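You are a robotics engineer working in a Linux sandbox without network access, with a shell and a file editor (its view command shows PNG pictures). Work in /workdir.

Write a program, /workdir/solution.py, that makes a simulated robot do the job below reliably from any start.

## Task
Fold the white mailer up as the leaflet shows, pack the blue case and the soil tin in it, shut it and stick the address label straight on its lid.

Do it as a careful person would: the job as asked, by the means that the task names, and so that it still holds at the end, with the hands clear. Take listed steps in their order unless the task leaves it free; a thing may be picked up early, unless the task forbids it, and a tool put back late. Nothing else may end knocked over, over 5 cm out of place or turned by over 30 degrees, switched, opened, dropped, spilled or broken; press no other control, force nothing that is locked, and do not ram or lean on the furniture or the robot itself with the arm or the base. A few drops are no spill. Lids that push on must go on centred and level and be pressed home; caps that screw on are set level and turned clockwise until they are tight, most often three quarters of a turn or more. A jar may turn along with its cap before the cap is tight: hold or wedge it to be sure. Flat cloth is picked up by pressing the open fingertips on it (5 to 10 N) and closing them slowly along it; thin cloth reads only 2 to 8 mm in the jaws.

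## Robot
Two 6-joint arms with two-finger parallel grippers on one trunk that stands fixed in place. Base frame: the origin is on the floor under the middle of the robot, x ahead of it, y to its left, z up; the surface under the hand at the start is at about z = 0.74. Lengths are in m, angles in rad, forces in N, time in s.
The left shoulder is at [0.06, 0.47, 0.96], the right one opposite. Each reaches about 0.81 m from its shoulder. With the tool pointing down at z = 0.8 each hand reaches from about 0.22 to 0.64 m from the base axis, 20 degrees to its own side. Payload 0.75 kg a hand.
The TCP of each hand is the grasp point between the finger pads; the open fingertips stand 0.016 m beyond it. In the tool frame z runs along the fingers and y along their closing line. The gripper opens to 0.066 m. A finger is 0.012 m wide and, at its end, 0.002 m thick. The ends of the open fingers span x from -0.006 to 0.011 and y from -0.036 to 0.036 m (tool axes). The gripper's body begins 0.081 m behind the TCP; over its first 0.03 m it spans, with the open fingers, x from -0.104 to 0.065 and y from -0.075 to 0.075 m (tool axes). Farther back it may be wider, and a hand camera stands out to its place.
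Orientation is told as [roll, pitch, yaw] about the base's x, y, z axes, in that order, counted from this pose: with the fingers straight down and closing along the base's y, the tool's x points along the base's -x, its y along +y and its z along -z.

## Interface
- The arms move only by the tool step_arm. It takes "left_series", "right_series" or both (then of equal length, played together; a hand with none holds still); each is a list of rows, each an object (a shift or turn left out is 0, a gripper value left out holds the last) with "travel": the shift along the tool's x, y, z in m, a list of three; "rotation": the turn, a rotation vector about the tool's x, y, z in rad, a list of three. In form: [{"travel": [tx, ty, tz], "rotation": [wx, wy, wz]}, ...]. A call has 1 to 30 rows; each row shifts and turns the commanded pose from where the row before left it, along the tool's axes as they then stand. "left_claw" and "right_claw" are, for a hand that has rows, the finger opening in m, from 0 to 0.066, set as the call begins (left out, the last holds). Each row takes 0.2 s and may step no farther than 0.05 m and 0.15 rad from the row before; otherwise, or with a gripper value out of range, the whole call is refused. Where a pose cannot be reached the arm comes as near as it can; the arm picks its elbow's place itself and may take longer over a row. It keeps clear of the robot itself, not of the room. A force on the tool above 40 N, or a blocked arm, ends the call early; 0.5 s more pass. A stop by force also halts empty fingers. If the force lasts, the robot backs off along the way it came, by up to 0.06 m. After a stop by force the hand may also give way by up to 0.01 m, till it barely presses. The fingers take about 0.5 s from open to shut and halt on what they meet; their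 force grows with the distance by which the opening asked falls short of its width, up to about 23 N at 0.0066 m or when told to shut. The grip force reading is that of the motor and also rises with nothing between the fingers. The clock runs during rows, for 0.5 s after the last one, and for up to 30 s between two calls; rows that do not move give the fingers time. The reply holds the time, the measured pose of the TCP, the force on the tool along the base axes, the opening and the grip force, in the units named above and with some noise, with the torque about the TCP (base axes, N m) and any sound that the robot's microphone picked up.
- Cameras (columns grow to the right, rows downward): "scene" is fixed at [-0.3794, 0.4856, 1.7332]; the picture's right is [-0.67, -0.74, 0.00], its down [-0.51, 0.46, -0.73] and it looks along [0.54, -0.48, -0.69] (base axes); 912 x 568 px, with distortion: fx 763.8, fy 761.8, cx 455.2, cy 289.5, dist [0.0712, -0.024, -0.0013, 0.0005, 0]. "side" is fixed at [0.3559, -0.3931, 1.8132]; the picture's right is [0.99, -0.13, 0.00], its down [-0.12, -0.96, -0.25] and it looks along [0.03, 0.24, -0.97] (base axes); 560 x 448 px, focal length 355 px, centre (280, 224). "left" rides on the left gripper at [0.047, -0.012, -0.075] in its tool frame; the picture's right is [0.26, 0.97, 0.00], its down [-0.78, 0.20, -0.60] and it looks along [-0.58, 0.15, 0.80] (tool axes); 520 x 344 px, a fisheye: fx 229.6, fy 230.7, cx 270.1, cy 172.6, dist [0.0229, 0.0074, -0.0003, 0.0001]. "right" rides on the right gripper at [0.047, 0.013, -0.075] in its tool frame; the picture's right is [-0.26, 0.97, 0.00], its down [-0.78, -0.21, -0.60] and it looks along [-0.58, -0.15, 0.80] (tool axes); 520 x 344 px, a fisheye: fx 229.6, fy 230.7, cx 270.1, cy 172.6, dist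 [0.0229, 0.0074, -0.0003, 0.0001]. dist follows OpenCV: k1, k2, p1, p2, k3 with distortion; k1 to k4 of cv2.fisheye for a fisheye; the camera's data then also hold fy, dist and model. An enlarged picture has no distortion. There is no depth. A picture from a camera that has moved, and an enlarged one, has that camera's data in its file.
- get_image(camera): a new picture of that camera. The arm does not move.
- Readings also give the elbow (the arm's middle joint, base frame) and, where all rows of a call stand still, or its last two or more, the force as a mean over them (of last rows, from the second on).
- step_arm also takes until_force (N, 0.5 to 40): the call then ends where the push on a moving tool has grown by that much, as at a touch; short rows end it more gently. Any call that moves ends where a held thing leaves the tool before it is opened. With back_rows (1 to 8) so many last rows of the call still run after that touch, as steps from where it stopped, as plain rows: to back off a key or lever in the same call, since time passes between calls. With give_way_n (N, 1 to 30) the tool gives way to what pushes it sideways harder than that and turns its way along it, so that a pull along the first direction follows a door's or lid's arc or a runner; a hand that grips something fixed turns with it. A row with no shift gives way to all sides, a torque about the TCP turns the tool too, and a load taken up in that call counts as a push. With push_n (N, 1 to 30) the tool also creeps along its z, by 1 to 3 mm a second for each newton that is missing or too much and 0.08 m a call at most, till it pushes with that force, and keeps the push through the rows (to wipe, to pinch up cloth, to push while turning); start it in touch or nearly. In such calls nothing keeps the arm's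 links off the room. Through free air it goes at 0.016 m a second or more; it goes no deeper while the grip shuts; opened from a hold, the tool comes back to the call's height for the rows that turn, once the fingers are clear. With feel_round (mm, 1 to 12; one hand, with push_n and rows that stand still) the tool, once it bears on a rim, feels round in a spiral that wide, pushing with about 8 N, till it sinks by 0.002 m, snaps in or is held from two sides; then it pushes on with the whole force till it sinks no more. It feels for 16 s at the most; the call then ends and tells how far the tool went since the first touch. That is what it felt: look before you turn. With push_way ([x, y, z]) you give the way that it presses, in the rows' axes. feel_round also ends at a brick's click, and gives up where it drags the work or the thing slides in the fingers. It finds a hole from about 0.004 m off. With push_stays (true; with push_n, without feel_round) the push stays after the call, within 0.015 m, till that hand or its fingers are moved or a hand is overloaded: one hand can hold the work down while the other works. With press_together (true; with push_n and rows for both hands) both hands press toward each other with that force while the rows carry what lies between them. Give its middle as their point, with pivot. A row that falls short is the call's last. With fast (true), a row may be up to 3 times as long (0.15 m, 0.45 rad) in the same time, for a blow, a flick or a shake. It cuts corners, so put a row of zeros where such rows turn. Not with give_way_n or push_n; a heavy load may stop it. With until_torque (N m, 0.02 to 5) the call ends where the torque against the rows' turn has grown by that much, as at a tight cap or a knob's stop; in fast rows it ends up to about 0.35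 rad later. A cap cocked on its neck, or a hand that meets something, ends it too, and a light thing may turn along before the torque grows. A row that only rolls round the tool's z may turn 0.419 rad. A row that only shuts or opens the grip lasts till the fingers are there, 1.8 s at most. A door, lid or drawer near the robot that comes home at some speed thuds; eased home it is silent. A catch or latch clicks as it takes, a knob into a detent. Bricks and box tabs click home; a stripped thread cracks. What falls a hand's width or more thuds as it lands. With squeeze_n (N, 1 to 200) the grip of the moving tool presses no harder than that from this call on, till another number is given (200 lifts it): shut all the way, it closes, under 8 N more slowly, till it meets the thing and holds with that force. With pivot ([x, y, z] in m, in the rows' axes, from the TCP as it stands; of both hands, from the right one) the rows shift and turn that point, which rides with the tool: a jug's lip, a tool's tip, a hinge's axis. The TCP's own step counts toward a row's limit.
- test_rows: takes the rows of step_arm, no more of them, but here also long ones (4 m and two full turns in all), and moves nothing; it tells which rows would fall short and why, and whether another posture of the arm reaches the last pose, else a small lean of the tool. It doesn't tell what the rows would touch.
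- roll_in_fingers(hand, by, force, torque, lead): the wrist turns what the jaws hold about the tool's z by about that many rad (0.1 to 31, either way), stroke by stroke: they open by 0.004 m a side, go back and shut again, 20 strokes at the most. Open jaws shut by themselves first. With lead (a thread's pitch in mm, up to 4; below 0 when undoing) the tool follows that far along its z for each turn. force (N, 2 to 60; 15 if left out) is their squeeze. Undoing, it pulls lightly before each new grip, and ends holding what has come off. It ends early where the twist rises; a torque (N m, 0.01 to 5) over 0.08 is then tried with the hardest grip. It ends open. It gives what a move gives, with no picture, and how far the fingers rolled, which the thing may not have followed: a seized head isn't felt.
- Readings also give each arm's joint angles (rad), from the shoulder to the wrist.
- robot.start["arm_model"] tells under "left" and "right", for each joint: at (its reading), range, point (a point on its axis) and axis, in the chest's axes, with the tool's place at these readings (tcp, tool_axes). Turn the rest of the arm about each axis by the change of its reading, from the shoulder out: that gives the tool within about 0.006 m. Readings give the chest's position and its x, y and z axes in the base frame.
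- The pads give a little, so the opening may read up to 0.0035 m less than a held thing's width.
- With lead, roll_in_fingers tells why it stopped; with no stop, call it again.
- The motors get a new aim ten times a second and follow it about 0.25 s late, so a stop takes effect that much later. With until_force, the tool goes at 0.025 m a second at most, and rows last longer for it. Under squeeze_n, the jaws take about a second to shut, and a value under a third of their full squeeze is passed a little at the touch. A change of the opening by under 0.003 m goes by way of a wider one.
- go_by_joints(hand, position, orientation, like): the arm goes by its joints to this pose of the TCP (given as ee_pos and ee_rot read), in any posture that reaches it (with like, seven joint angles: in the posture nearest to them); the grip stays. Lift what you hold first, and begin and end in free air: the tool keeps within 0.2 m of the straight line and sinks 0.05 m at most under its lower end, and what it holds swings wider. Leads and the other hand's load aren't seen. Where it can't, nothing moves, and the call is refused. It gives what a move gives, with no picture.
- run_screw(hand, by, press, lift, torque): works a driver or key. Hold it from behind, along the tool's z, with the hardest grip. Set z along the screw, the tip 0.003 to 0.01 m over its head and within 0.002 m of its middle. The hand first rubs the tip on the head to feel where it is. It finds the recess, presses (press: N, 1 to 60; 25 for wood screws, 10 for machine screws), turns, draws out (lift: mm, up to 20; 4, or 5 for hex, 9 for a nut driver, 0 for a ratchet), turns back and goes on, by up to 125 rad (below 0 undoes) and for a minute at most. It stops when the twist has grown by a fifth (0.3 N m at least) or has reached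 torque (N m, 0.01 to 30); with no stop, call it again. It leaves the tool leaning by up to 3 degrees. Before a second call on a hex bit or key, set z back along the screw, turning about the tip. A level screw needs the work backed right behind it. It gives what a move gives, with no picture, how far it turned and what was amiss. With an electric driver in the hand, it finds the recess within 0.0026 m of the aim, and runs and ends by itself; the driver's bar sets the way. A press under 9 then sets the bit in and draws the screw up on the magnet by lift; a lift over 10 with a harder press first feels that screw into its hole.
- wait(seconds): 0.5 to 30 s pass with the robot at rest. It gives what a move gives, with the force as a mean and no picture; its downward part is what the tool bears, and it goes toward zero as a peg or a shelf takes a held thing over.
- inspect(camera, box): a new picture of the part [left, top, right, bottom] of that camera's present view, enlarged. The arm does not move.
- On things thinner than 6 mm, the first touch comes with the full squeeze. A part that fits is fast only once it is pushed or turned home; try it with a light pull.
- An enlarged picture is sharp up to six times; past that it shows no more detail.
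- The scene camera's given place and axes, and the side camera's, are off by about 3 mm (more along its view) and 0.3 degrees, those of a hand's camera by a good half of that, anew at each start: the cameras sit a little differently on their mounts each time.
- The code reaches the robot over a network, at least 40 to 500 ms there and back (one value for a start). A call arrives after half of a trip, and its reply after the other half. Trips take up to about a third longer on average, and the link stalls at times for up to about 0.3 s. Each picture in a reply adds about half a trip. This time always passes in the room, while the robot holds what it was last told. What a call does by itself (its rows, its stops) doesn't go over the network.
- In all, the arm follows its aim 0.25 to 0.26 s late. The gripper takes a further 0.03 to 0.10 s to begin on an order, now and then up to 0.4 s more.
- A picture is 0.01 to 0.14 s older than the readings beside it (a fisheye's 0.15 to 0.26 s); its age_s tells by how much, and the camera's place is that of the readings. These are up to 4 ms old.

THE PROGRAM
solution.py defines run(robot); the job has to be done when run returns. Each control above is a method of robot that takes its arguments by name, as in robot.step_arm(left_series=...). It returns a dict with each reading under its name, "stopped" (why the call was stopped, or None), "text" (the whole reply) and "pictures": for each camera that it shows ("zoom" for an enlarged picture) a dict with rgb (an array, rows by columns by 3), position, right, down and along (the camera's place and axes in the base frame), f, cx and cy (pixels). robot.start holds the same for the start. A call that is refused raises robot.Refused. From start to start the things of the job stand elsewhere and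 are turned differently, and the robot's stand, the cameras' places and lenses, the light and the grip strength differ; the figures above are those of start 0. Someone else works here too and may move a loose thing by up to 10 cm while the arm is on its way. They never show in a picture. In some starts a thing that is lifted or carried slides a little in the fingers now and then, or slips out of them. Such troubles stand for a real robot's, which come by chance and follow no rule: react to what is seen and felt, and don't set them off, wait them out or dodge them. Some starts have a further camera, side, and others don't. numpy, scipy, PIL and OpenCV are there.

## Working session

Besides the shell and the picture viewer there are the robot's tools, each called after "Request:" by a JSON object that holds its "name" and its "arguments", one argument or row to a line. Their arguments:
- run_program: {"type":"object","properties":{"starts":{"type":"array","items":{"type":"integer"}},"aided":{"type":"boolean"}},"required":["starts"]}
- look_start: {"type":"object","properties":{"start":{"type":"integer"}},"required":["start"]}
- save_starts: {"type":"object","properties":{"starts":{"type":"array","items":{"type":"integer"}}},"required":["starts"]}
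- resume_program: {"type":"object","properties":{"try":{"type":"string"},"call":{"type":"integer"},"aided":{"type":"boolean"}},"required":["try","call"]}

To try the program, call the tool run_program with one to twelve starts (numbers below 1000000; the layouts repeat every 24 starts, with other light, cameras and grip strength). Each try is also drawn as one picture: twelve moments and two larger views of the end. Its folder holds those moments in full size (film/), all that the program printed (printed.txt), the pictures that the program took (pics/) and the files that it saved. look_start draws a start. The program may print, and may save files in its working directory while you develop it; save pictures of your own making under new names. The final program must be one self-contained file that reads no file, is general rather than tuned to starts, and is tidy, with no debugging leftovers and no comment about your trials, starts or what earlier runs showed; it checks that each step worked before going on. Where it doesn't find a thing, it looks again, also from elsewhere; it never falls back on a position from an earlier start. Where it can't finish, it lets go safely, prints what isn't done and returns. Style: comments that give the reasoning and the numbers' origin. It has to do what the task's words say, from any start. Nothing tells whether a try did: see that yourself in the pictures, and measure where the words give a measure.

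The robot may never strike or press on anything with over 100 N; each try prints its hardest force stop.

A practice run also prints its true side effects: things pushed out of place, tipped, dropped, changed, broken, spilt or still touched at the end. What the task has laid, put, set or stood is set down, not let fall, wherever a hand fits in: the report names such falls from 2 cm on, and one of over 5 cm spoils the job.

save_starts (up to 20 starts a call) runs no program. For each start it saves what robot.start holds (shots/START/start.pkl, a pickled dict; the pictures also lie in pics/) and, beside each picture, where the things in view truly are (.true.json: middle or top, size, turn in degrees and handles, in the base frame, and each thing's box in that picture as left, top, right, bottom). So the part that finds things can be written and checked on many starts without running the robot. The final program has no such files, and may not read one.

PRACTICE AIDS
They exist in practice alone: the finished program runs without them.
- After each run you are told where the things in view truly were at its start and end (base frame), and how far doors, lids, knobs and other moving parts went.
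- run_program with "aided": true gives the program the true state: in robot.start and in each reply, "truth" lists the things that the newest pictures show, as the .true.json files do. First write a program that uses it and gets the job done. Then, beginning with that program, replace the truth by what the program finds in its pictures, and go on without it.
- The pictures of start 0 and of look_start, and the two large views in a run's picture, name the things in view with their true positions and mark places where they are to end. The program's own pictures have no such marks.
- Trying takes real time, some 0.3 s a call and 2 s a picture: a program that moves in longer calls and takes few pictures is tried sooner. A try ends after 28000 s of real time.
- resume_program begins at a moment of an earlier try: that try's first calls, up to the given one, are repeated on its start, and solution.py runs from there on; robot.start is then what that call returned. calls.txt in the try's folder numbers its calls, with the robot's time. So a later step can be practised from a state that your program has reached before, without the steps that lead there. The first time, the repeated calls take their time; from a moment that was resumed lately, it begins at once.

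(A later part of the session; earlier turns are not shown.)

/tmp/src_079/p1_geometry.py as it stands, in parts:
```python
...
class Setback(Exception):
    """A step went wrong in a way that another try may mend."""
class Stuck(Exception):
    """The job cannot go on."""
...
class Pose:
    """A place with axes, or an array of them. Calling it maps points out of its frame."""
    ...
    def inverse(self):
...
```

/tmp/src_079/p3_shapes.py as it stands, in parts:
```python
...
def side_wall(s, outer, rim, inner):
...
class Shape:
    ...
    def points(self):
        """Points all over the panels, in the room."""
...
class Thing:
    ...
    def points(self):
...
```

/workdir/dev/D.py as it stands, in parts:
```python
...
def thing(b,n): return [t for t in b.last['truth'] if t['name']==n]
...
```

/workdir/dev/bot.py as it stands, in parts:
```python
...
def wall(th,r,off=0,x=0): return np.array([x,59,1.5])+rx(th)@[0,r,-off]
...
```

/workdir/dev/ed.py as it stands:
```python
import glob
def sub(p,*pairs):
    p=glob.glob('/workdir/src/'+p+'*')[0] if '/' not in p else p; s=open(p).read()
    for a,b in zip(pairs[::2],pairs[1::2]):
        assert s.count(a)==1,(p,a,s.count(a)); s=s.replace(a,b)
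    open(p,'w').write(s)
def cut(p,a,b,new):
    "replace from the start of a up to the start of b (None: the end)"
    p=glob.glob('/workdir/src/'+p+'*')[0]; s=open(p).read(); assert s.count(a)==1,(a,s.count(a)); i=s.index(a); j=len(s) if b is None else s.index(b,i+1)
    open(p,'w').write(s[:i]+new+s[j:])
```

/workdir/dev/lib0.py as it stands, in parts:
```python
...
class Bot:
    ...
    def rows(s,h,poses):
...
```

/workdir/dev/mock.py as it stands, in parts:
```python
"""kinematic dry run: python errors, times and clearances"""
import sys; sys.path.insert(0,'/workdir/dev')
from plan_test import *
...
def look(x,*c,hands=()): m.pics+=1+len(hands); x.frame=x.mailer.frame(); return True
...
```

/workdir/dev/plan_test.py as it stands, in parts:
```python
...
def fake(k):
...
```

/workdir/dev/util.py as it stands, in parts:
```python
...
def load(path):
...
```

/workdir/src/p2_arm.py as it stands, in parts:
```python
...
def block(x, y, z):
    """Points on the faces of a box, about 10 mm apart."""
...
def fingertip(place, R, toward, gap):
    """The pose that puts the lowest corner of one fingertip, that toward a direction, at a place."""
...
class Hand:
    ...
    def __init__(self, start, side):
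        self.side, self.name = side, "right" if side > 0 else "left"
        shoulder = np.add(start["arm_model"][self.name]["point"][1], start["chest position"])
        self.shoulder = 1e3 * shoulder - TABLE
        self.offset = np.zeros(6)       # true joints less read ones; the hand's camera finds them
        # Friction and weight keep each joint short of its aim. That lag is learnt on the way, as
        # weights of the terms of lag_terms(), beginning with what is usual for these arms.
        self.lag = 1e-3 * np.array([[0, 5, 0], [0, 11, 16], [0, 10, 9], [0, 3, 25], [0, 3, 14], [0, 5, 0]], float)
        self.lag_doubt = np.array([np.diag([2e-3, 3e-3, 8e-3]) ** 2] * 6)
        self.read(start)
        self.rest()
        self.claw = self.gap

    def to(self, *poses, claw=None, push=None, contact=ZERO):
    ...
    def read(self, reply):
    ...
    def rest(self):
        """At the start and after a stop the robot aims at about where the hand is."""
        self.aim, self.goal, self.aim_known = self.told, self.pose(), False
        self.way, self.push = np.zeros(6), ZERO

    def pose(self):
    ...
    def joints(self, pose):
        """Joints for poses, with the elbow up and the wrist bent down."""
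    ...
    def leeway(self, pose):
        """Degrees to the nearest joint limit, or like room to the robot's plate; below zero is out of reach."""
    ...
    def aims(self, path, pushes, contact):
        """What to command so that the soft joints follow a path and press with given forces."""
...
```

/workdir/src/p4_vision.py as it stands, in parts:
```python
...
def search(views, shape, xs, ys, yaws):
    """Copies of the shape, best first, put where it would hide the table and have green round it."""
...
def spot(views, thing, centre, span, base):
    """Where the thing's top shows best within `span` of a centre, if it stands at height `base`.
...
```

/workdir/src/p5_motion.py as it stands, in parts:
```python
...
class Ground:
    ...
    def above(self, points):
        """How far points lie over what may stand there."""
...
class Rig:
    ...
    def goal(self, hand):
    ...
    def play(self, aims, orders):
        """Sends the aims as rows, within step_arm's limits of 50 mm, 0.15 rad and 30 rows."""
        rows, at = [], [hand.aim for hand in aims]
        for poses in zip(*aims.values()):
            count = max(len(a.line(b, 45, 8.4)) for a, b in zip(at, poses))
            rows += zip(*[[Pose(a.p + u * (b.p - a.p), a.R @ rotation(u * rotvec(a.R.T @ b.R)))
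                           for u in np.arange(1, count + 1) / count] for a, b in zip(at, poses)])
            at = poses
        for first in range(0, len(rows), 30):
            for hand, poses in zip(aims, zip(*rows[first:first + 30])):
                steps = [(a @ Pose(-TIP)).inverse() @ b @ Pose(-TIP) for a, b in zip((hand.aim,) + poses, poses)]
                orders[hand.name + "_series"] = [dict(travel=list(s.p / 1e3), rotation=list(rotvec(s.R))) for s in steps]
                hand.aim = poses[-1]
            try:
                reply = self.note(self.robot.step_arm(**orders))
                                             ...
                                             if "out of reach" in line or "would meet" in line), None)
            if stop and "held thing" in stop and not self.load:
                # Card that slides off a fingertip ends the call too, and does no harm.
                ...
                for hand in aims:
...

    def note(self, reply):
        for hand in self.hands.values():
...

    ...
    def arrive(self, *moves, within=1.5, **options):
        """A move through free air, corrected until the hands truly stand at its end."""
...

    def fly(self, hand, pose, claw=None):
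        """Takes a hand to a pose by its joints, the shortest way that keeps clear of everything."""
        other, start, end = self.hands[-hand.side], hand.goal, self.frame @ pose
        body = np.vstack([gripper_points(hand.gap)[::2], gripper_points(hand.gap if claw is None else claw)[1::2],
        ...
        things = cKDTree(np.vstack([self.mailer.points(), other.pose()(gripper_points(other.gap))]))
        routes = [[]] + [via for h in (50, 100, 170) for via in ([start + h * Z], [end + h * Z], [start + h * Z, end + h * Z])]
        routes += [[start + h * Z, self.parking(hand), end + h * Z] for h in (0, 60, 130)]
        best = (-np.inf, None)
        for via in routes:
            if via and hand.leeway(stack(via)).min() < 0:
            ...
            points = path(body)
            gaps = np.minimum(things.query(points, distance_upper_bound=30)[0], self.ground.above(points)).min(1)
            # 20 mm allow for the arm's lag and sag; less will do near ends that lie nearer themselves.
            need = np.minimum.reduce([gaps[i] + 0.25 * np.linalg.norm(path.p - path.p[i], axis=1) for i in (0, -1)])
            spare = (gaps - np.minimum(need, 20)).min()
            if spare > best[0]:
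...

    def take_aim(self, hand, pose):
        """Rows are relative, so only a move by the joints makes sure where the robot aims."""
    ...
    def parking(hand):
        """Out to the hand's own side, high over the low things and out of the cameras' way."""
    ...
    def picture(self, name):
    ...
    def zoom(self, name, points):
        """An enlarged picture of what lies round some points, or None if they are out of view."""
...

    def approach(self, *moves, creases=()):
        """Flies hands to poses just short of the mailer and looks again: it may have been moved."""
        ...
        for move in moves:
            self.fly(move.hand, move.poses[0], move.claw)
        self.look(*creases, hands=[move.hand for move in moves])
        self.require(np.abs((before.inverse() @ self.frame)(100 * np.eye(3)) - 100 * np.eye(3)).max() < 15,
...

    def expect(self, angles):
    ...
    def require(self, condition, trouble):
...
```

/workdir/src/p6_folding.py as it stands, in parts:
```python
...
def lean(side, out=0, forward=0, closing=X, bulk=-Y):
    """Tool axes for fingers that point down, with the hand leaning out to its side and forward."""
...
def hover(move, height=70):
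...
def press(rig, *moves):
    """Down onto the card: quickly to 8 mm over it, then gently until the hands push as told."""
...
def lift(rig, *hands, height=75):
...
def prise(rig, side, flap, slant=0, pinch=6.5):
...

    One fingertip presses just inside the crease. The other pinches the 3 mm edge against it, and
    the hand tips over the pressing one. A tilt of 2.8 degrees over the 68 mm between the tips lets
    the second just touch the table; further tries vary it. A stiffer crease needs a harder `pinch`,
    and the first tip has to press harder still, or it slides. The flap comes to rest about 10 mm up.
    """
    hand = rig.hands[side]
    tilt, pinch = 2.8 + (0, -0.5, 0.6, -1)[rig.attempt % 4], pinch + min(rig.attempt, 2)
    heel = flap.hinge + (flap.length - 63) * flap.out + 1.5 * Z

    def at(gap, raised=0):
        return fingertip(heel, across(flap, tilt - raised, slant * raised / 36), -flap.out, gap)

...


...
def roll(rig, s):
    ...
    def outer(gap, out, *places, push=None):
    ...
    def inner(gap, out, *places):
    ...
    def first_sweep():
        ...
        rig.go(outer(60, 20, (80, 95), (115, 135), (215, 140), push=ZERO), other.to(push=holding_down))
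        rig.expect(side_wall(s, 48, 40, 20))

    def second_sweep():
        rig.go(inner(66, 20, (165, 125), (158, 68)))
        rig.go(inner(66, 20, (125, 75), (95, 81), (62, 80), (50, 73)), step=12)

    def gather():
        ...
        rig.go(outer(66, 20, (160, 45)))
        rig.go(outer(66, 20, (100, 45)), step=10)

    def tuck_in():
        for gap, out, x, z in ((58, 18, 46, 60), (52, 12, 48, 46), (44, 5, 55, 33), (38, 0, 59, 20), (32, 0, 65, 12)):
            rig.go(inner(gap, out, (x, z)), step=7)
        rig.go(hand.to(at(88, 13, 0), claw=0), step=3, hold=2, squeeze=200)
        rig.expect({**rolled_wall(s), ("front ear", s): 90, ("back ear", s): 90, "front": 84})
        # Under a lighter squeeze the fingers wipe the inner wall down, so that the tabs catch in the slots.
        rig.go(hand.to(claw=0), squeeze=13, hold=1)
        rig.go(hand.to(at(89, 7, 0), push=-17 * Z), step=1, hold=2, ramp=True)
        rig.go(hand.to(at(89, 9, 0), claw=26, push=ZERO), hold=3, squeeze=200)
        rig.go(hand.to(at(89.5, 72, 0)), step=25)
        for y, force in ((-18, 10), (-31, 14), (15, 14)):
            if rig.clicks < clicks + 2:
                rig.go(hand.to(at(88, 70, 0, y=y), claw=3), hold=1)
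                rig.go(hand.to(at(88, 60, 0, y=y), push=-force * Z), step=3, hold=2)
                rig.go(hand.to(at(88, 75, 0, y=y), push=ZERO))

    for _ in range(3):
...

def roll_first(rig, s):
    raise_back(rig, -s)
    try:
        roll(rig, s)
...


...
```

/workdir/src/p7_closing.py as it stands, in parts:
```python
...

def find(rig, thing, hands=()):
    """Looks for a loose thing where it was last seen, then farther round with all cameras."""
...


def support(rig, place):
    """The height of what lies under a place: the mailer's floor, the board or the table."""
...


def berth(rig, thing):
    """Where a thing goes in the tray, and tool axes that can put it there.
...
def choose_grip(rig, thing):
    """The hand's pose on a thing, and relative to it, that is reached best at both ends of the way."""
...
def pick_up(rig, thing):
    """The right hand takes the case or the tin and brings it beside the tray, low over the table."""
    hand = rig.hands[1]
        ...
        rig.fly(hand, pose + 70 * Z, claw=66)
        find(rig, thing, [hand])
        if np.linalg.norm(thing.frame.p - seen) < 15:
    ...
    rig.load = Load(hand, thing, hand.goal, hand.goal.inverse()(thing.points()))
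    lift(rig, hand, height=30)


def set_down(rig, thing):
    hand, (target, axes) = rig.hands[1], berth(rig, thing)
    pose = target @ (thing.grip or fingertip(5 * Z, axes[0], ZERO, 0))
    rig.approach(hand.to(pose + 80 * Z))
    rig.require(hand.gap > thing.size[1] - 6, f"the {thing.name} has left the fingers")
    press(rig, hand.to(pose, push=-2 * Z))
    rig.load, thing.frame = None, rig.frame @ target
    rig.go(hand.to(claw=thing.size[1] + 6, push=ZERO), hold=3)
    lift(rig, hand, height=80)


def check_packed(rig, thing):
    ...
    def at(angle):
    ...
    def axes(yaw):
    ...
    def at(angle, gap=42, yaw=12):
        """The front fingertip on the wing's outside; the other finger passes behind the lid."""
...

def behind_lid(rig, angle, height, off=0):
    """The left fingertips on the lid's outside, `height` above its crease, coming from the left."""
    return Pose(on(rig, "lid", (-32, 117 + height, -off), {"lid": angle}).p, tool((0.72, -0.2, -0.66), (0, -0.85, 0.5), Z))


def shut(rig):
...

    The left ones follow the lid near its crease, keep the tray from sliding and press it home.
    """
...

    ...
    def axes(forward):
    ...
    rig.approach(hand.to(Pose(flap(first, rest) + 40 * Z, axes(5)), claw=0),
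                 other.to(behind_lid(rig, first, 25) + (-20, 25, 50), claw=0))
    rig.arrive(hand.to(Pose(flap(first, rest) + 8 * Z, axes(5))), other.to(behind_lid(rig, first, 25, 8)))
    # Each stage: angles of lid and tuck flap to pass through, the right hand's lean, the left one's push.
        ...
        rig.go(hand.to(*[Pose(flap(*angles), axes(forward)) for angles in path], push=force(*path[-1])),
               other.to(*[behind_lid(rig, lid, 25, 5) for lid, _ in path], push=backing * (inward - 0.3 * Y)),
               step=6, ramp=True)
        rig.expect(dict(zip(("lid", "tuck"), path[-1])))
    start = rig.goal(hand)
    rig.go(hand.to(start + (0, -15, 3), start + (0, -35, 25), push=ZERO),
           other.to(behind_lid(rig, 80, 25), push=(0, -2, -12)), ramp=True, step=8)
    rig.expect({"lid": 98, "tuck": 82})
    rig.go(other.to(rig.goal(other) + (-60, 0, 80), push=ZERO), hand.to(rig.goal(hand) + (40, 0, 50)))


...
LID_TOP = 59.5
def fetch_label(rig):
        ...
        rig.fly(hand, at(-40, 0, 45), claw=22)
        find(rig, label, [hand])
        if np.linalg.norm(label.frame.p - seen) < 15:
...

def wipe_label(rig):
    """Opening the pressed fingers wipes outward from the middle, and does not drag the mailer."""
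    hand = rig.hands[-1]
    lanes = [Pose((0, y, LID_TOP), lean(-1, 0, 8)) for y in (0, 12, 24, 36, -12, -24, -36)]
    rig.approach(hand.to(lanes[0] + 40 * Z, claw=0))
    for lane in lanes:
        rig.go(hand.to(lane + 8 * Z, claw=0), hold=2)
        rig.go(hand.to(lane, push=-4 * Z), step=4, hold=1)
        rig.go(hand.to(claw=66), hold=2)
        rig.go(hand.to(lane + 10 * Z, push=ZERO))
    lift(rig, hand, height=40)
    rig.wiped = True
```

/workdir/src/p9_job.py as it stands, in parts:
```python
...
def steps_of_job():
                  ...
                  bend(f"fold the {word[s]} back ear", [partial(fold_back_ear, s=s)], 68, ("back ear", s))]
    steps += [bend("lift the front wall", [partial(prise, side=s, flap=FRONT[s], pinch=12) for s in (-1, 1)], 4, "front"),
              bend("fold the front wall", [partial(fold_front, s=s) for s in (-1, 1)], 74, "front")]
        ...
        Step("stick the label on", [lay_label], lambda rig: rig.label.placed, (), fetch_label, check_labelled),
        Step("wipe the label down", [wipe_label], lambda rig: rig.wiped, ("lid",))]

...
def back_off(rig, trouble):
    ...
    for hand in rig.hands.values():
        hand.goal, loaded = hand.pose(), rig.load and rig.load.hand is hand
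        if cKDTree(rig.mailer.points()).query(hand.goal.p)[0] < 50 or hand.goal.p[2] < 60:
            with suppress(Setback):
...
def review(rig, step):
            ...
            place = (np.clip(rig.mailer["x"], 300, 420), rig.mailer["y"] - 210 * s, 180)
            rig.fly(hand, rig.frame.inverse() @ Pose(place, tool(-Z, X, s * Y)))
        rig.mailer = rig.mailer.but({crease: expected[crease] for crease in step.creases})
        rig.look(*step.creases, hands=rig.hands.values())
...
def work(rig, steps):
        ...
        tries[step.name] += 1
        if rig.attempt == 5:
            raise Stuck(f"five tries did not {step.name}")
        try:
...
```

```bash
cd /workdir; python - <<'E'
import sys; sys.path.insert(0,'/workdir/dev')
from ed import *
# stops
sub('p2','''        self.read(start)
        self.rest()
        self.claw = self.gap
''','''        self.read(start)
        self.rest()
        self.goal, self.push, self.claw = self.pose(), ZERO, self.gap
''','''        """At the start and after a stop the robot aims at about where the hand is."""
        self.aim, self.goal, self.aim_known = self.told, self.pose(), False
        self.way, self.push = np.zeros(6), ZERO
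''','''        """At the start and after a stop the robot aims so that the hand about stays where it is."""
        self.way, self.aim_known = np.zeros(6), False
        self.aim = self.aims([self.q + self.offset], [ZERO], ZERO)[0]
''')
cut('p5','''            if stop and "held thing" in stop and not self.load:''','''    def note(self''','''            if not stop:
                continue
            # Card that slides off a fingertip ends the call too, and does no harm.
            slipped = "held thing" in stop
            rest = rows[min(first + int(re.search(r"row (\\d+)", stop)[1]), len(rows)) - 1:] if slipped else None
            if slipped and not self.load:
                for hand in sorted(self.hands.values(), key=lambda hand: hand in aims):
                    wanted = dict(zip(aims, rest[0])).get(hand, hand.aim)
                    hand.rest()
                    self.take_aim(hand, wanted)
                return self.play(dict(zip(aims, zip(*rest))), orders)
            for hand in self.hands.values():
                hand.rest()
                hand.goal, hand.push = hand.pose(), ZERO
                self.take_aim(hand, hand.aim)
            raise (Slipped if slipped else Setback)(stop)

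''')
sub('p5','''    def fly(self, hand, pose, claw=None):
        """Takes a hand to a pose by its joints, the shortest way that keeps clear of everything."""
''','''    def fly(self, hand, pose, claw=None, margin=20):
        """Takes a hand to a pose by its joints, the shortest way that keeps a margin to everything."""
''','for h in (50, 100, 170) for via','for h in (20, 50, 100, 170) for via',
'''            # 20 mm allow for the arm's lag and sag; less will do near ends that lie nearer themselves.
''','''            # The margin allows for the arm's lag and sag; less will do near ends that lie nearer themselves.
''','np.minimum(need, 20)','np.minimum(need, margin)')
sub('p8','def fly(self, hand, pose, claw=None):','def fly(self, hand, pose, claw=None, margin=0):')
# prise
sub('p6','''    the hand tips over the pressing one. A tilt of 2.8 degrees over the 68 mm between the tips lets
    the second just touch the table; further tries vary it. A stiffer crease needs a harder `pinch`,
    and the first tip has to press harder still, or it slides. The flap comes to rest about 10 mm up.
    """
    hand = rig.hands[side]
    tilt, pinch = 2.8 + (0, -0.5, 0.6, -1)[rig.attempt % 4], pinch + min(rig.attempt, 2)
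''','''    the hand tips over the pressing one. A tilt of 2.8 degrees over the 68 mm between the tips lets
    the second just touch the table; further tries vary it. A stiffer crease needs a harder `pinch`.
    The first tip then has to press harder still, or it slides, and that bends the wrist back a
    little. The flap comes to rest about 10 mm up.
    """
    hand = rig.hands[side]
    tilt = 2.8 + 0.09 * (pinch - 6.5) + (0, 0.5, -0.5, 0.2, -0.9, 0.9)[rig.attempt % 6]
    pinch += min(rig.attempt, 2) / 2
''')
sub('p9','flap=FRONT[s], pinch=12)','flap=FRONT[s], pinch=13.5)','''        if rig.attempt == 5:
            raise Stuck(f"five tries did not {step.name}")''','''        if rig.attempt == 6:
            raise Stuck(f"six tries did not {step.name}")''',
'''s * Y)))
        rig.mailer''','''s * Y)), claw=66)
        rig.mailer''',
'''Step("wipe the label down", [wipe_label], lambda rig: rig.wiped, ("lid",))]''','''Step("wipe the label down", [wipe_label], lambda rig: rig.wiped)]''',
'''        hand.goal, loaded = hand.pose(), rig.load and rig.load.hand is hand
''','''        hand.goal, loaded = hand.pose(), rig.load and rig.load.hand is hand
''')
# roll
sub('p6','''        rig.go(inner(66, 20, (125, 75), (95, 81), (62, 80), (50, 73)), step=12)
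''','''        rig.go(inner(66, 20, (125, 75), (95, 81), (72, 81), (64, 72)), step=11)
        # Again the push stays near the top, to bend the first crease there past square. Otherwise
        # it springs back so hard that it holds the tabs out of their slots.
        for gap, out, x, z in ((52, 18, 61, 59), (41, 14, 63, 48), (35, 10, 66, 39)):
            rig.go(inner(gap, out, (x, z)), step=6)
''','''        rig.go(outer(66, 20, (100, 45)), step=10)

    def tuck_in():
        for gap, out, x, z in ((58, 18, 46, 60), (52, 12, 48, 46), (44, 5, 55, 33), (38, 0, 59, 20), (32, 0, 65, 12)):
            rig.go(inner(gap, out, (x, z)), step=7)
''','''        rig.go(outer(66, 20, (100, 45)), step=10)
        for gap, out, x, z in ((58, 18, 46, 60), (52, 12, 48, 46), (44, 5, 55, 33)):
            rig.go(inner(gap, out, (x, z)), step=7)

    def tuck_in():
        for gap, out, x, z in ((36, 3, 62, 24), (32, 0, 65, 12)):
            rig.go(inner(gap, out, (x, z)), step=7)
''','''        rig.go(hand.to(claw=0), squeeze=13, hold=1)
        rig.go(hand.to(at(89, 7, 0), push=-17 * Z), step=1, hold=2, ramp=True)
''','''        rig.go(hand.to(claw=0), squeeze=16, hold=1)
        rig.go(hand.to(at(89, 7, 0), push=-20 * Z), step=1, hold=2, ramp=True)
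''','''        for y, force in ((-18, 10), (-31, 14), (15, 14)):
            if rig.clicks < clicks + 2:
                rig.go(hand.to(at(88, 70, 0, y=y), claw=3), hold=1)
                rig.go(hand.to(at(88, 60, 0, y=y), push=-force * Z), step=3, hold=2)
                rig.go(hand.to(at(88, 75, 0, y=y), push=ZERO))
''','''        # A press on the wall's top drives them home.
        for y, force in ((-18, 11), (15, 14), (-31, 14)):
            rig.go(hand.to(at(88, 70, 0, y=y), claw=3), hold=1)
            rig.go(hand.to(at(88, 60, 0, y=y), push=-force * Z), step=3, hold=2)
            rig.go(hand.to(at(88, 75, 0, y=y), push=ZERO))
            if rig.clicks >= clicks + 2:
                break
''')
# find
cut('p7','def find(','def support(','''def find(rig, thing, hand):
    """Looks for a loose thing round where it was last seen, then farther round and from other places."""
    centre, close = thing.frame.p, []
    for span, shift in ((100, None), (180, (25 * hand.side, -20, 35)), (180, (-50 * hand.side, 20, 20))):
        if shift:
            rig.fly(hand, rig.goal(hand) + shift)
        close.append(rig.picture(hand.name))
        views = [rig.zoom(name, centre + block((-span, span), (-span, span), (0, 20))) for name in rig.wide]
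        views = [view for view in views if view] + close
        score, frame = spot(views, thing, centre, span, centre[2])
        # Where the thing is not, the best place scores up to 0.2 in blue and 0.3 in the other layers.
        if score > (0.3 if thing is rig.case else 0.42):
            if thing is not rig.label:
                frame = spot(views, thing, frame.p, 20, support(rig, frame.p))[1]
            thing.frame = frame
            return
    raise Setback(f"the {thing.name} is not to be seen where it was")


''')
s=open('src/p7_closing.py').read().replace('find(rig, thing, [hand])','find(rig, thing, hand)').replace('find(rig, label, [hand])','find(rig, label, hand)'); open('src/p7_closing.py','w').write(s)
sub('p7','''    """The right hand takes the case or the tin and brings it beside the tray, low over the table."""''','''    """The right hand takes the case or the tin off the board."""''',
'''    lift(rig, hand, height=30)

''','''    lift(rig, hand, height=30)

''','''def set_down(rig, thing):
    hand, (target, axes) = rig.hands[1], berth(rig, thing)
    pose = target @ (thing.grip or fingertip(5 * Z, axes[0], ZERO, 0))
    rig.approach(hand.to(pose + 80 * Z))
    rig.require(hand.gap > thing.size[1] - 6, f"the {thing.name} has left the fingers")
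    press(rig, hand.to(pose, push=-2 * Z))
''','''def set_down(rig, thing):
    """The thing stays low until it is beside the tray, so that it would not fall far."""
    hand, (target, axes) = rig.hands[1], berth(rig, thing)
    pose = target @ (thing.grip or fingertip(5 * Z, axes[0], ZERO, 0))
    beside = 112 + thing.size[0] / 2 - target.p[0]
    rig.approach(hand.to(pose + (beside, 0, 35)), margin=8)
    rig.require(hand.gap > thing.size[1] - 6, f"the {thing.name} has left the fingers")
    rig.go(hand.to(pose + (beside - 3, 0, 66), pose + (beside - 20, 0, 78), pose + (15, 0, 78), pose + 66 * Z, pose + 25 * Z))
    rig.arrive(hand.to(pose + 20 * Z))
    press(rig, hand.to(pose, push=-2 * Z))
''')
sub('p5','''    def approach(self, *moves, creases=()):''','''    def approach(self, *moves, creases=(), margin=20):''','self.fly(move.hand, move.poses[0], move.claw)\n        self.look','self.fly(move.hand, move.poses[0], move.claw, margin)\n        self.look')
# shut
sub('p7','''    The left ones follow the lid near its crease, keep the tray from sliding and press it home.''','''    The left ones push on the lid, keep the tray from sliding and press the lid home.''',
'''other.to(behind_lid(rig, first, 25) + (-20, 25, 50), claw=0))''','''other.to(behind_lid(rig, first) + (-20, 25, 50), claw=0))''',
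'''other.to(behind_lid(rig, first, 25, 8)))''','''other.to(behind_lid(rig, first, 8)))''',
'''def behind_lid(rig, angle, height, off=0):
    """The left fingertips on the lid's outside, `height` above its crease, coming from the left."""
    return Pose(on(rig, "lid", (-32, 117 + height, -off), {"lid": angle}).p,''','''def behind_lid(rig, angle, off=0):
    """The left fingertips on the lid's outside, 40 mm from its crease, coming from the left."""
    return Pose(on(rig, "lid", (-32, 157, -off), {"lid": angle}).p,''',
'''behind_lid(rig, lid, 25, 5)''','''behind_lid(rig, lid, 3)''',
'''    start = rig.goal(hand)
    rig.go(hand.to(start + (0, -15, 3), start + (0, -35, 25), push=ZERO),
           other.to(behind_lid(rig, 80, 25), push=(0, -2, -12)), ramp=True, step=8)
    rig.expect({"lid": 98, "tuck": 82})
    rig.go(other.to(rig.goal(other) + (-60, 0, 80), push=ZERO), hand.to(rig.goal(hand) + (40, 0, 50)))
''','''    start = rig.goal(hand)
    rig.go(hand.to(start + (0, -6, 2), push=ZERO), other.to(behind_lid(rig, 86), push=(0, -1, -8)), ramp=True, step=3)
    rig.go(hand.to(start + (0, -35, 25)), other.to(behind_lid(rig, 92)), step=10)
    rig.expect({"lid": 97, "tuck": 82})
    rig.go(other.to(rig.goal(other) + 15 * Z, rig.goal(other) + (-60, 0, 80), push=ZERO), hand.to(rig.goal(hand) + (40, 0, 50)))
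''')
cut('p7','def wipe_label',None,'''def wipe_label(rig):
    """The left fingers press and open, which wipes from the middle outward. The right hand holds the box."""
    hand = rig.hands[-1]
    holder = rig.hands[1].to(Pose((89.5, -10, 61), lean(1, 30, 5, Y, X)), claw=16, push=-11 * Z)
    lanes = [Pose((0, y, LID_TOP), lean(-1, 0, 8)) for y in (0, 12, 24, 35, -12, -24, -35)]
    rig.approach(hand.to(lanes[0] + 40 * Z, claw=0), hover(holder, 45))
    press(rig, holder)
    for lane in lanes:
        rig.go(hand.to(lane + 12 * Z, claw=0), hold=2)
        rig.go(hand.to(lane, push=-3 * Z), step=4, hold=1)
        rig.go(hand.to(claw=66), hold=2)
        rig.go(hand.to(lane + 15 * Z, push=ZERO))
    lift(rig, hand, holder.hand, height=40)
    rig.wiped = True
''')
E
cat dev/mock.py | head -80; cat dev/plan_test.py | head -50
```

```text
"""kinematic dry run: python errors, times and clearances"""
import sys; sys.path.insert(0,'/workdir/dev')
from plan_test import *
import traceback
k=int(sys.argv[1]); r=fake(k); st=r.robot.start
class M:
    class Refused(Exception): pass
    start=st; t=0; n=0; pics=0; worst={}
    P={h.name:h.told@Pose(-TIP) for h in r.hands.values()}; G=dict(left=66,right=66)
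    def reply(s):
        s.n+=1; o=dict(stopped=None,text='')
        for h,p in s.P.items(): o.update({h+'_ee_pos':(p.p+TABLE)/1e3,h+'_ee_rot':Rotation.from_matrix(p.R@DOWN).as_euler('xyz'),h+'_finger_gap':s.G[h]/1e3,h+'_joint angles':[0]*7})
        return o
    def wait(s,seconds): s.t+=seconds+.3; return s.reply()
    def go_by_joints(s,hand,position,orientation,like): s.t+=2; s.P[hand]=Pose(1e3*np.array(position)-TABLE,Rotation.from_euler('xyz',orientation).as_matrix()@DOWN); return s.reply()
    def step_arm(s,**k):
        n=len(k.get('left_series') or k['right_series']); s.t+=.2*n+.9
        where='>'.join(f'{f.name}:{f.lineno}' for f in traceback.extract_stack() if f.filename=='sol.py' and f.name not in('run','work','play','follow','go','<lambda>'))
        for i in range(n):
            for h in s.P:
                if h+'_series' in k:
                    row=k[h+'_series'][i]; assert np.linalg.norm(row['travel'])<.05 and np.linalg.norm(row['rotation'])<.15,where
                    s.P[h]=s.P[h]@Pose(1e3*np.array(row['travel']),rotation(row['rotation'])); s.G[h]=1e3*k.get(h+'_claw',s.G[h]/1e3)
            C={h:(s.P[h]@Pose(TIP))(gripper_points(s.G[h])) for h in s.P}; nb=len(GRIPPER); m=cKDTree(r.mailer.points())
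            d=dict(hands=cKDTree(C['left']).query(C['right'],distance_upper_bound=30)[0].min())
            for h in C:
                if h+'_series' in k:
                    d[h+' body-card']=m.query(C[h][-nb:],distance_upper_bound=30)[0].min(); d[h+' body-ground']=r.ground.above(C[h][-nb:]).min()+6
                    if 'fly' in where: d[h+' fly']=min(m.query(C[h],distance_upper_bound=30)[0].min(),r.ground.above(C[h]).min()+6)
            for a,v in d.items():
                if v<12: s.worst[where,a]=min(v,s.worst.get((where,a),99))
        return s.reply()
m=r.robot=M()
for h in r.hands.values(): h.lag[:]=0; h.lag_doubt[:]=0
Hand.learn=lambda h:None; S.STIFFNESS=S.STIFFNESS*1e3
def look(x,*c,hands=()): m.pics+=1+len(hands); x.frame=x.mailer.frame(); return True
def fnd(x,t,hands=()): m.pics+=3
Rig.look=look; Rig.require=lambda *a:None; S.find=fnd; Rig.zoom=lambda *a:None
def cl(x): x.label.placed=True
S.check_labelled=cl
room=S.make_room
def mr(x,steps):
    print(f'{m.n} t{m.t:.0f} pics {m.pics} {steps[0].name}',place_of(x))
    for (w,a),v in m.worst.items(): print('      ',w,a,round(v))
    m.worst.clear(); return room(x,steps)
S.make_room=mr
for h in r.hands.values(): r.park(h)
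S.work(r,S.steps_of_job())
for h in r.hands.values(): r.park(h)
print(m.n,m.t,m.pics,m.worst)
import sys; sys.path.insert(0,'/workdir/dev')
from env import *
def truth(k): return {t['name']:t for f in glob.glob(f'/workdir/shots/{k}/pics/*.true.json') for t in (lambda j: j if isinstance(j,list) else j.get('things',j))(json.load(open(f)))}
def fake(k):
    class R: start=pickle.load(open(f'/workdir/shots/{k}/start.pkl','rb'))
    r=Rig(R); T=truth(k)
    fr=lambda n:flat(*(1e3*np.array(T[n]['centre'][:2])),T[n]['yaw'])
    m=T['white mailer']; r.mailer=r.mailer.but(dict(x=1e3*m['centre'][0],y=1e3*m['centre'][1],yaw=m['yaw'])); r.frame=r.mailer.frame()
    r.case.frame=fr('blue case')+8*Z; r.tin.frame=fr('soil tin')+8*Z; r.label.frame=fr('address label')+75*Z
    g=r.ground; g.carve(list(r.wide.values()),r.mailer,r.case,r.label); seen=g.heights.copy()
    b=fr('blue case').inverse()(g.cells); f=fr('address label').inverse()(g.cells)
    H=np.where((abs(b[:,0])<76)&(abs(b[:,1]+39)<86),26,0)+np.where((abs(f[:,0])<60)&(abs(f[:,1]-41)<60),75,0)
    H=np.where((g.cells[:,0]>620)&(cv2.erode(seen,np.ones((5,5))).ravel()>100)&(H==0),330,H); g.settle(H.astype(float)); g.seen=seen
    return r
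if __name__=='__main__':
    steps=steps_of_job()
    for k in map(int,sys.argv[1:]):
        r=fake(k); out=[f'{k}: {place_of(r).astype(int)}']; t0=time.time()
        def sl(r,moves,end): r.expect(dict(zip(('x','y','yaw'),end))); out.append(f'>{np.rint(end).astype(int)}'+('!' if sl.P[:,np.abs(shift_to(r,PLACES)).sum(1).argmin()].min()>30 else ''))
        def ct(t,P): sl.P=P; C=costs_to(t,P); c=C[np.abs(shift_to(r,PLACES)).sum(1).argmin()]; out.append(f'|{i}'+(f' COST{c:.0f}' if c>60 else '')); return C
        S.slide=sl; S.costs_to=ct; Rig.withdraw=lambda r:None
        for i,s in enumerate(steps):
            try: way=make_room(r,steps[i:])
            except (Stuck,Setback) as e: out.append(f'STUCK {i} {e};'); way=s.ways[0]
            if s.ways.index(way): out.append(f'w{i}')
            t=Rehearsal(r); way(t); r.expect({k:v for k,v in t.mailer.state.items() if k not in('x','y','yaw')})
        print(' '.join(' '.join(out).split()).replace('[ ','['),f'{time.time()-t0:.0f}s',flush=True)
```

```bash
cd /workdir; python - <<'E'
import sys; sys.path.insert(0,'/workdir/dev')
from ed import *
cut('p5','''            # Card that slides off a fingertip ends''','''            for hand in self.hands.values():
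                hand.rest()
                hand.goal''','''            slipped = "held thing" in stop
            if slipped and not self.load:
                # Card that slides off a fingertip ends the call too, and does no harm.
                row = re.search(r"row (\\d+)", stop)
                left = rows[min(first + (int(row[1]) if row else 30), len(rows)) - 1:]
                for hand in sorted(self.hands.values(), key=lambda hand: hand in aims):
                    wanted = dict(zip(aims, left[0])).get(hand, hand.aim)
                    hand.rest()
                    self.take_aim(hand, wanted)
                return self.play(dict(zip(aims, zip(*left))), orders) if len(left) > 1 else None
''')
sub('p7','''rig.hands[1].to(Pose((89.5, -10, 61), lean(1, 30, 5, Y, X)), claw=16, push=-11 * Z)''','''rig.hands[1].to(fingertip((87, -10, 61), lean(1, 35, 5, Y, X), ZERO, 16), claw=16, push=-11 * Z)''')
sub('p6','''        rig.expect(side_wall(s, 48, 40, 20))
''','''        rig.expect(side_wall(s, 48, 24, 13))
        rig.look(hands=[hand])          # the tray has given way by some mm
''','''def roll_first(rig, s):
''','''def roll_first(rig, s):
    s = next((side for side in SIDES if rig.mailer["outer", side] > 25), s)     # a wall once begun is in the way
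''')
E
python dev/mock.py 3 2>&1 | tail -70
```

```text
4 t11 pics 0 lift the right back ear [341. -35. -88.]
13 t30 pics 3 lift the right side wall [341. -35. -88.]
22 t47 pics 6 fold the right back ear [341. -35. -88.]
38 t78 pics 10 lift the left back ear [341. -35. -88.]
56 t117 pics 17 lift the left side wall [360.  20. -80.]
65 t134 pics 20 fold the left back ear [360.  20. -80.]
81 t168 pics 24 lift the front wall [360.  20. -80.]
90 t188 pics 27 fold the front wall [360.  20. -80.]
116 t259 pics 35 fold the left front ear [400.  20. -90.]
131 t292 pics 39 fold the right front ear [400.  20. -90.]
146 t327 pics 43 roll one side wall [400.  20. -90.]
197 t430 pics 55 roll the other side wall [400.  20. -90.]
       roll_first:1354>raise_back:1226 hands 11
       roll_first:1356>roll:1317>second_sweep:1285 right body-card 4
       roll_first:1356>roll:1318>tuck_in:1297 right body-card 1
       roll_first:1356>roll:1318>tuck_in:1298 right body-card 1
244 t517 pics 68 pack the case [420. -10. -80.]
       roll_second:1369>roll:1317>second_sweep:1285 left body-card 4
       roll_second:1369>roll:1318>tuck_in:1297 left body-card 1
       roll_second:1369>roll:1318>tuck_in:1298 left body-card 1
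262 t561 pics 77 pack the tin [420. -10. -80.]
       set_down:1458>arrive:902 right body-card 12
       set_down:1459>press:1057 right body-card 11
       set_down:1459>press:1058 right body-card 10
       set_down:1461 right body-card 10
       set_down:1462>lift:1066 right body-card 11
279 t602 pics 86 crease the tuck flap [420. -10. -80.]
       set_down:1455>approach:1015>fly:932 right body-card 9
       set_down:1455>approach:1015>fly:932 right fly 9
295 t641 pics 90 crease the wings and the lid [420. -10. -80.]
       crease_tuck:1484 right body-card 7
       crease_tuck:1485 right body-card 8
333 t733 pics 94 shut the lid [420. -10. -80.]
347 t769 pics 98 square the walls [420. -10. -80.]
       shut:1591 left body-card 9
356 t794 pics 102 stick the label on [420. -10. -80.]
375 t846 pics 109 wipe the label down [420. -10. -80.]
424 942.200000000001 119 {('wipe_label:1679>approach:1015>fly:932', 'hands'): np.float64(6.048815222112622), ('wipe_label:1679>approach:1019>arrive:902', 'hands'): np.float64(6.048815222112534), ('wipe_label:1680>press:1057', 'hands'): np.float64(5.089688416489234), ('wipe_label:1680>press:1058', 'hands'): np.float64(9.24888510058656), ('wipe_label:1682', 'hands'): np.float64(4.039715959969574), ('wipe_label:1683', 'hands'): np.float64(4.020339473418806), ('wipe_label:1684', 'hands'): np.float64(4.272879090521726), ('wipe_label:1685', 'hands'): np.float64(4.08483761276071), ('wipe_label:1686>lift:1066', 'hands'): np.float64(5.138082185107033)}
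```

```bash
cd /workdir; python - <<'E'
import sys; sys.path.insert(0,'/workdir/dev')
from ed import *
sub('p5','''    def fly(self, hand, pose, claw=None, margin=20):
        """Takes a hand to a pose by its joints, the shortest way that keeps a margin to everything."""
''','''    def fly(self, hand, pose, claw=None):
        """Takes a hand to a pose by its joints, the shortest way that keeps clear of everything."""
''','''            gaps = np.minimum(things.query(points, distance_upper_bound=30)[0], self.ground.above(points)).min(1)
            # The margin allows for the arm's lag and sag; less will do near ends that lie nearer themselves.
''','''            gaps = np.minimum(things.query(points, distance_upper_bound=30)[0], self.ground.above(points) + skim).min(1)
            # 20 mm allow for the arm's lag and sag; less will do near ends that lie nearer themselves.
''','np.minimum(need, margin)','np.minimum(need, 20)',
'''        best = (-np.inf, None)
''','''        best, skim = (-np.inf, None), 10 * bool(self.load)      # a load stays low, so that it would not fall far
''','def approach(self, *moves, creases=(), margin=20):','def approach(self, *moves, creases=()):','move.claw, margin)','move.claw)')
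sub('p8','def fly(self, hand, pose, claw=None, margin=0):','def fly(self, hand, pose, claw=None):')
sub('p7',', margin=8)',')','''    """The thing stays low until it is beside the tray, so that it would not fall far."""''','''    """The thing is carried low until it is beside the tray, and only then lifted over the wall."""''',
'fingertip((87, -10, 61), lean(1, 35, 5, Y, X), ZERO, 16), claw=16,','Pose((88, -10, 62), lean(1, 46, 5)), claw=0,')
E
cat > /tmp/carry.py <<'E'
import sys; sys.path.insert(0,'/workdir/dev')
from plan_test import *
import lim
def one(k):
    r=fake(k); out=f'{k}:'
    for place in ((320,0,-90),(420,20,-100)):
        r.mailer=r.mailer.but(dict(lim.TRAY,x=place[0],y=place[1],yaw=place[2])) if False else r.mailer.but({**lim.TRAY,'x':place[0],'y':place[1],'yaw':place[2]}); r.frame=r.mailer.frame(); h=r.hands[1]
        o=r.hands[-1]; o.goal=r.parking(o); o.q=o.joints(o.goal); h.aim_known=True
        for th in (r.case,r.tin):
            pose,th.grip=choose_grip(r,th); h.goal=pose+30*Z; h.gap=th.size[1]; r.load=Load(h,th,pose,pose.inverse()(th.points()))
            got=[]; r.follow=lambda paths,t,**k:got.append(list(paths.values())[0])
            tg=berth(r,th)[0]; r.fly(h,tg@th.grip+(112+th.size[0]/2-tg.p[0],0,35)); p=got[0]; z=p(r.load.points)[...,2].min(1)
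            out+=f' | {z.min():.0f}..{z.max():.0f} n{len(z)//2} lee{h.leeway(p).min():.0f}'
    return out
for k in range(24): print(one(k))
E
sed -n 1,30p dev/lim.py; python /tmp/carry.py
```

```text
import sys; sys.path.insert(0,'/workdir/dev')
from plan_test import *
P=PLACES[(abs(PLACES[:,2]+90)<=40)]; fr=flat(*P.T)
def show(r,*fns,verbose=True,**st):
    m0=r.mailer; r.expect(st); t=Rehearsal(r)
    for fn in fns: fn(t)
    r.mailer=m0
    L=np.array([h.leeway(fr@p) for h,p in t.poses.values()]); m=L.min(0); b=m.argmax(); f=t.fits(P)
    print(P[b],round(m[b],1),'reach',(m>0).sum(),'fits',f.sum(),'fits>3',(f&(m>3)).sum(), P[f][m[f].argmax()] if f.any() else '')
    if verbose:
        bad=L<=0; only=(bad&(bad.sum(0)<=3)).sum(1)
        for i in np.argsort(-only)[:6]:
            h,p=list(t.poses.values())[i]; j=np.flatnonzero(bad[i]&(bad.sum(0)<=3))
            if len(j): print('   ',h.name,p.p.round(),p.R[:,2].round(2),only[i],P[j[len(j)//2]],np.degrees(h.joints(fr[j[len(j)//2]]@p)).round())
TRAY={**rolled_wall(1),**rolled_wall(-1),'front':84,'back':84,'tuck':54,**{(e,s):90 for e in('front ear','back ear') for s in SIDES}}
EARS={'front':84,**{(e,s):85 for e in('front ear','back ear') for s in SIDES},**{('inner',s):10 for s in SIDES}}
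0: | 38..58 n22 lee17 | 38..138 n18 lee11 | 35..58 n23 lee21 | 35..38 n9 lee30
1: | 38..168 n34 lee17 | 38..175 n53 lee11 | 38..58 n12 lee21 | 38..172 n47 lee21
2: | 38..88 n16 lee24 | 38..177 n51 lee11 | 25..58 n21 lee21 | 38..175 n45 lee30
3: | 30..58 n22 lee18 | 38..174 n55 lee11 | 32..58 n20 lee22 | 38..175 n49 lee20
4: | 38..168 n29 lee18 | 38..174 n55 lee11 | 38..168 n27 lee21 | 38..170 n53 lee21
5: | 38..58 n24 lee17 | 38..180 n44 lee11 | 25..58 n23 lee21 | 38..175 n37 lee24
6: | 38..176 n26 lee24 | 38..174 n48 lee11 | 37..58 n16 lee20 | 38..171 n44 lee19
7: | 36..58 n16 lee17 | 38..138 n42 lee11 | 32..58 n17 lee21 | 38..175 n43 lee30
8: | 31..58 n31 lee18 | 38..180 n46 lee11 | 33..58 n29 lee22 | 38..172 n39 lee21
9: | 36..58 n24 lee17 | 38..139 n18 lee11 | 33..58 n25 lee21 | 38..175 n48 lee27
10: | 38..161 n36 lee16 | 38..174 n51 lee11 | 38..161 n34 lee15 | 38..170 n48 lee19
11: | 38..39 n10 lee18 | 38..177 n56 lee11 | 38..38 n9 lee22 | 38..175 n50 lee29
12: | 38..58 n11 lee16 | 38..177 n40 lee11 | 38..58 n13 lee15 | 38..175 n34 lee30
13: | 38..168 n33 lee18 | 38..181 n61 lee11 | 38..161 n35 lee15 | 38..172 n45 lee24
14: | 38..176 n25 lee24 | 38..178 n46 lee11 | 38..88 n24 lee21 | 38..175 n40 lee28
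15: | 38..177 n35 lee8 | 38..174 n48 lee11 | 38..177 n36 lee8 | 38..171 n46 lee24
16: | 25..58 n25 lee17 | 38..179 n41 lee11 | 32..58 n28 lee21 | 38..175 n35 lee26
17: | 38..39 n13 lee18 | 38..177 n53 lee11 | 37..38 n11 lee22 | 38..175 n47 lee25
18: | 38..184 n31 lee6 | 38..174 n49 lee11 | 38..177 n28 lee6 | 38..170 n47 lee27
19: | 38..176 n27 lee24 | 38..174 n48 lee11 | 38..58 n14 lee19 | 38..171 n46 lee22
20: | 35..38 n7 lee18 | 38..138 n43 lee11 | 38..58 n10 lee22 | 38..171 n46 lee20
21: | 34..58 n18 lee17 | 38..138 n40 lee11 | 30..58 n19 lee21 | 38..175 n41 lee30
22: | 36..58 n17 lee18 | 38..179 n58 lee11 | 36..58 n15 lee22 | 38..172 n51 lee25
23: | 37..58 n24 lee17 | 38..58 n12 lee11 | 34..58 n25 lee21 | 37..38 n8 lee19
```

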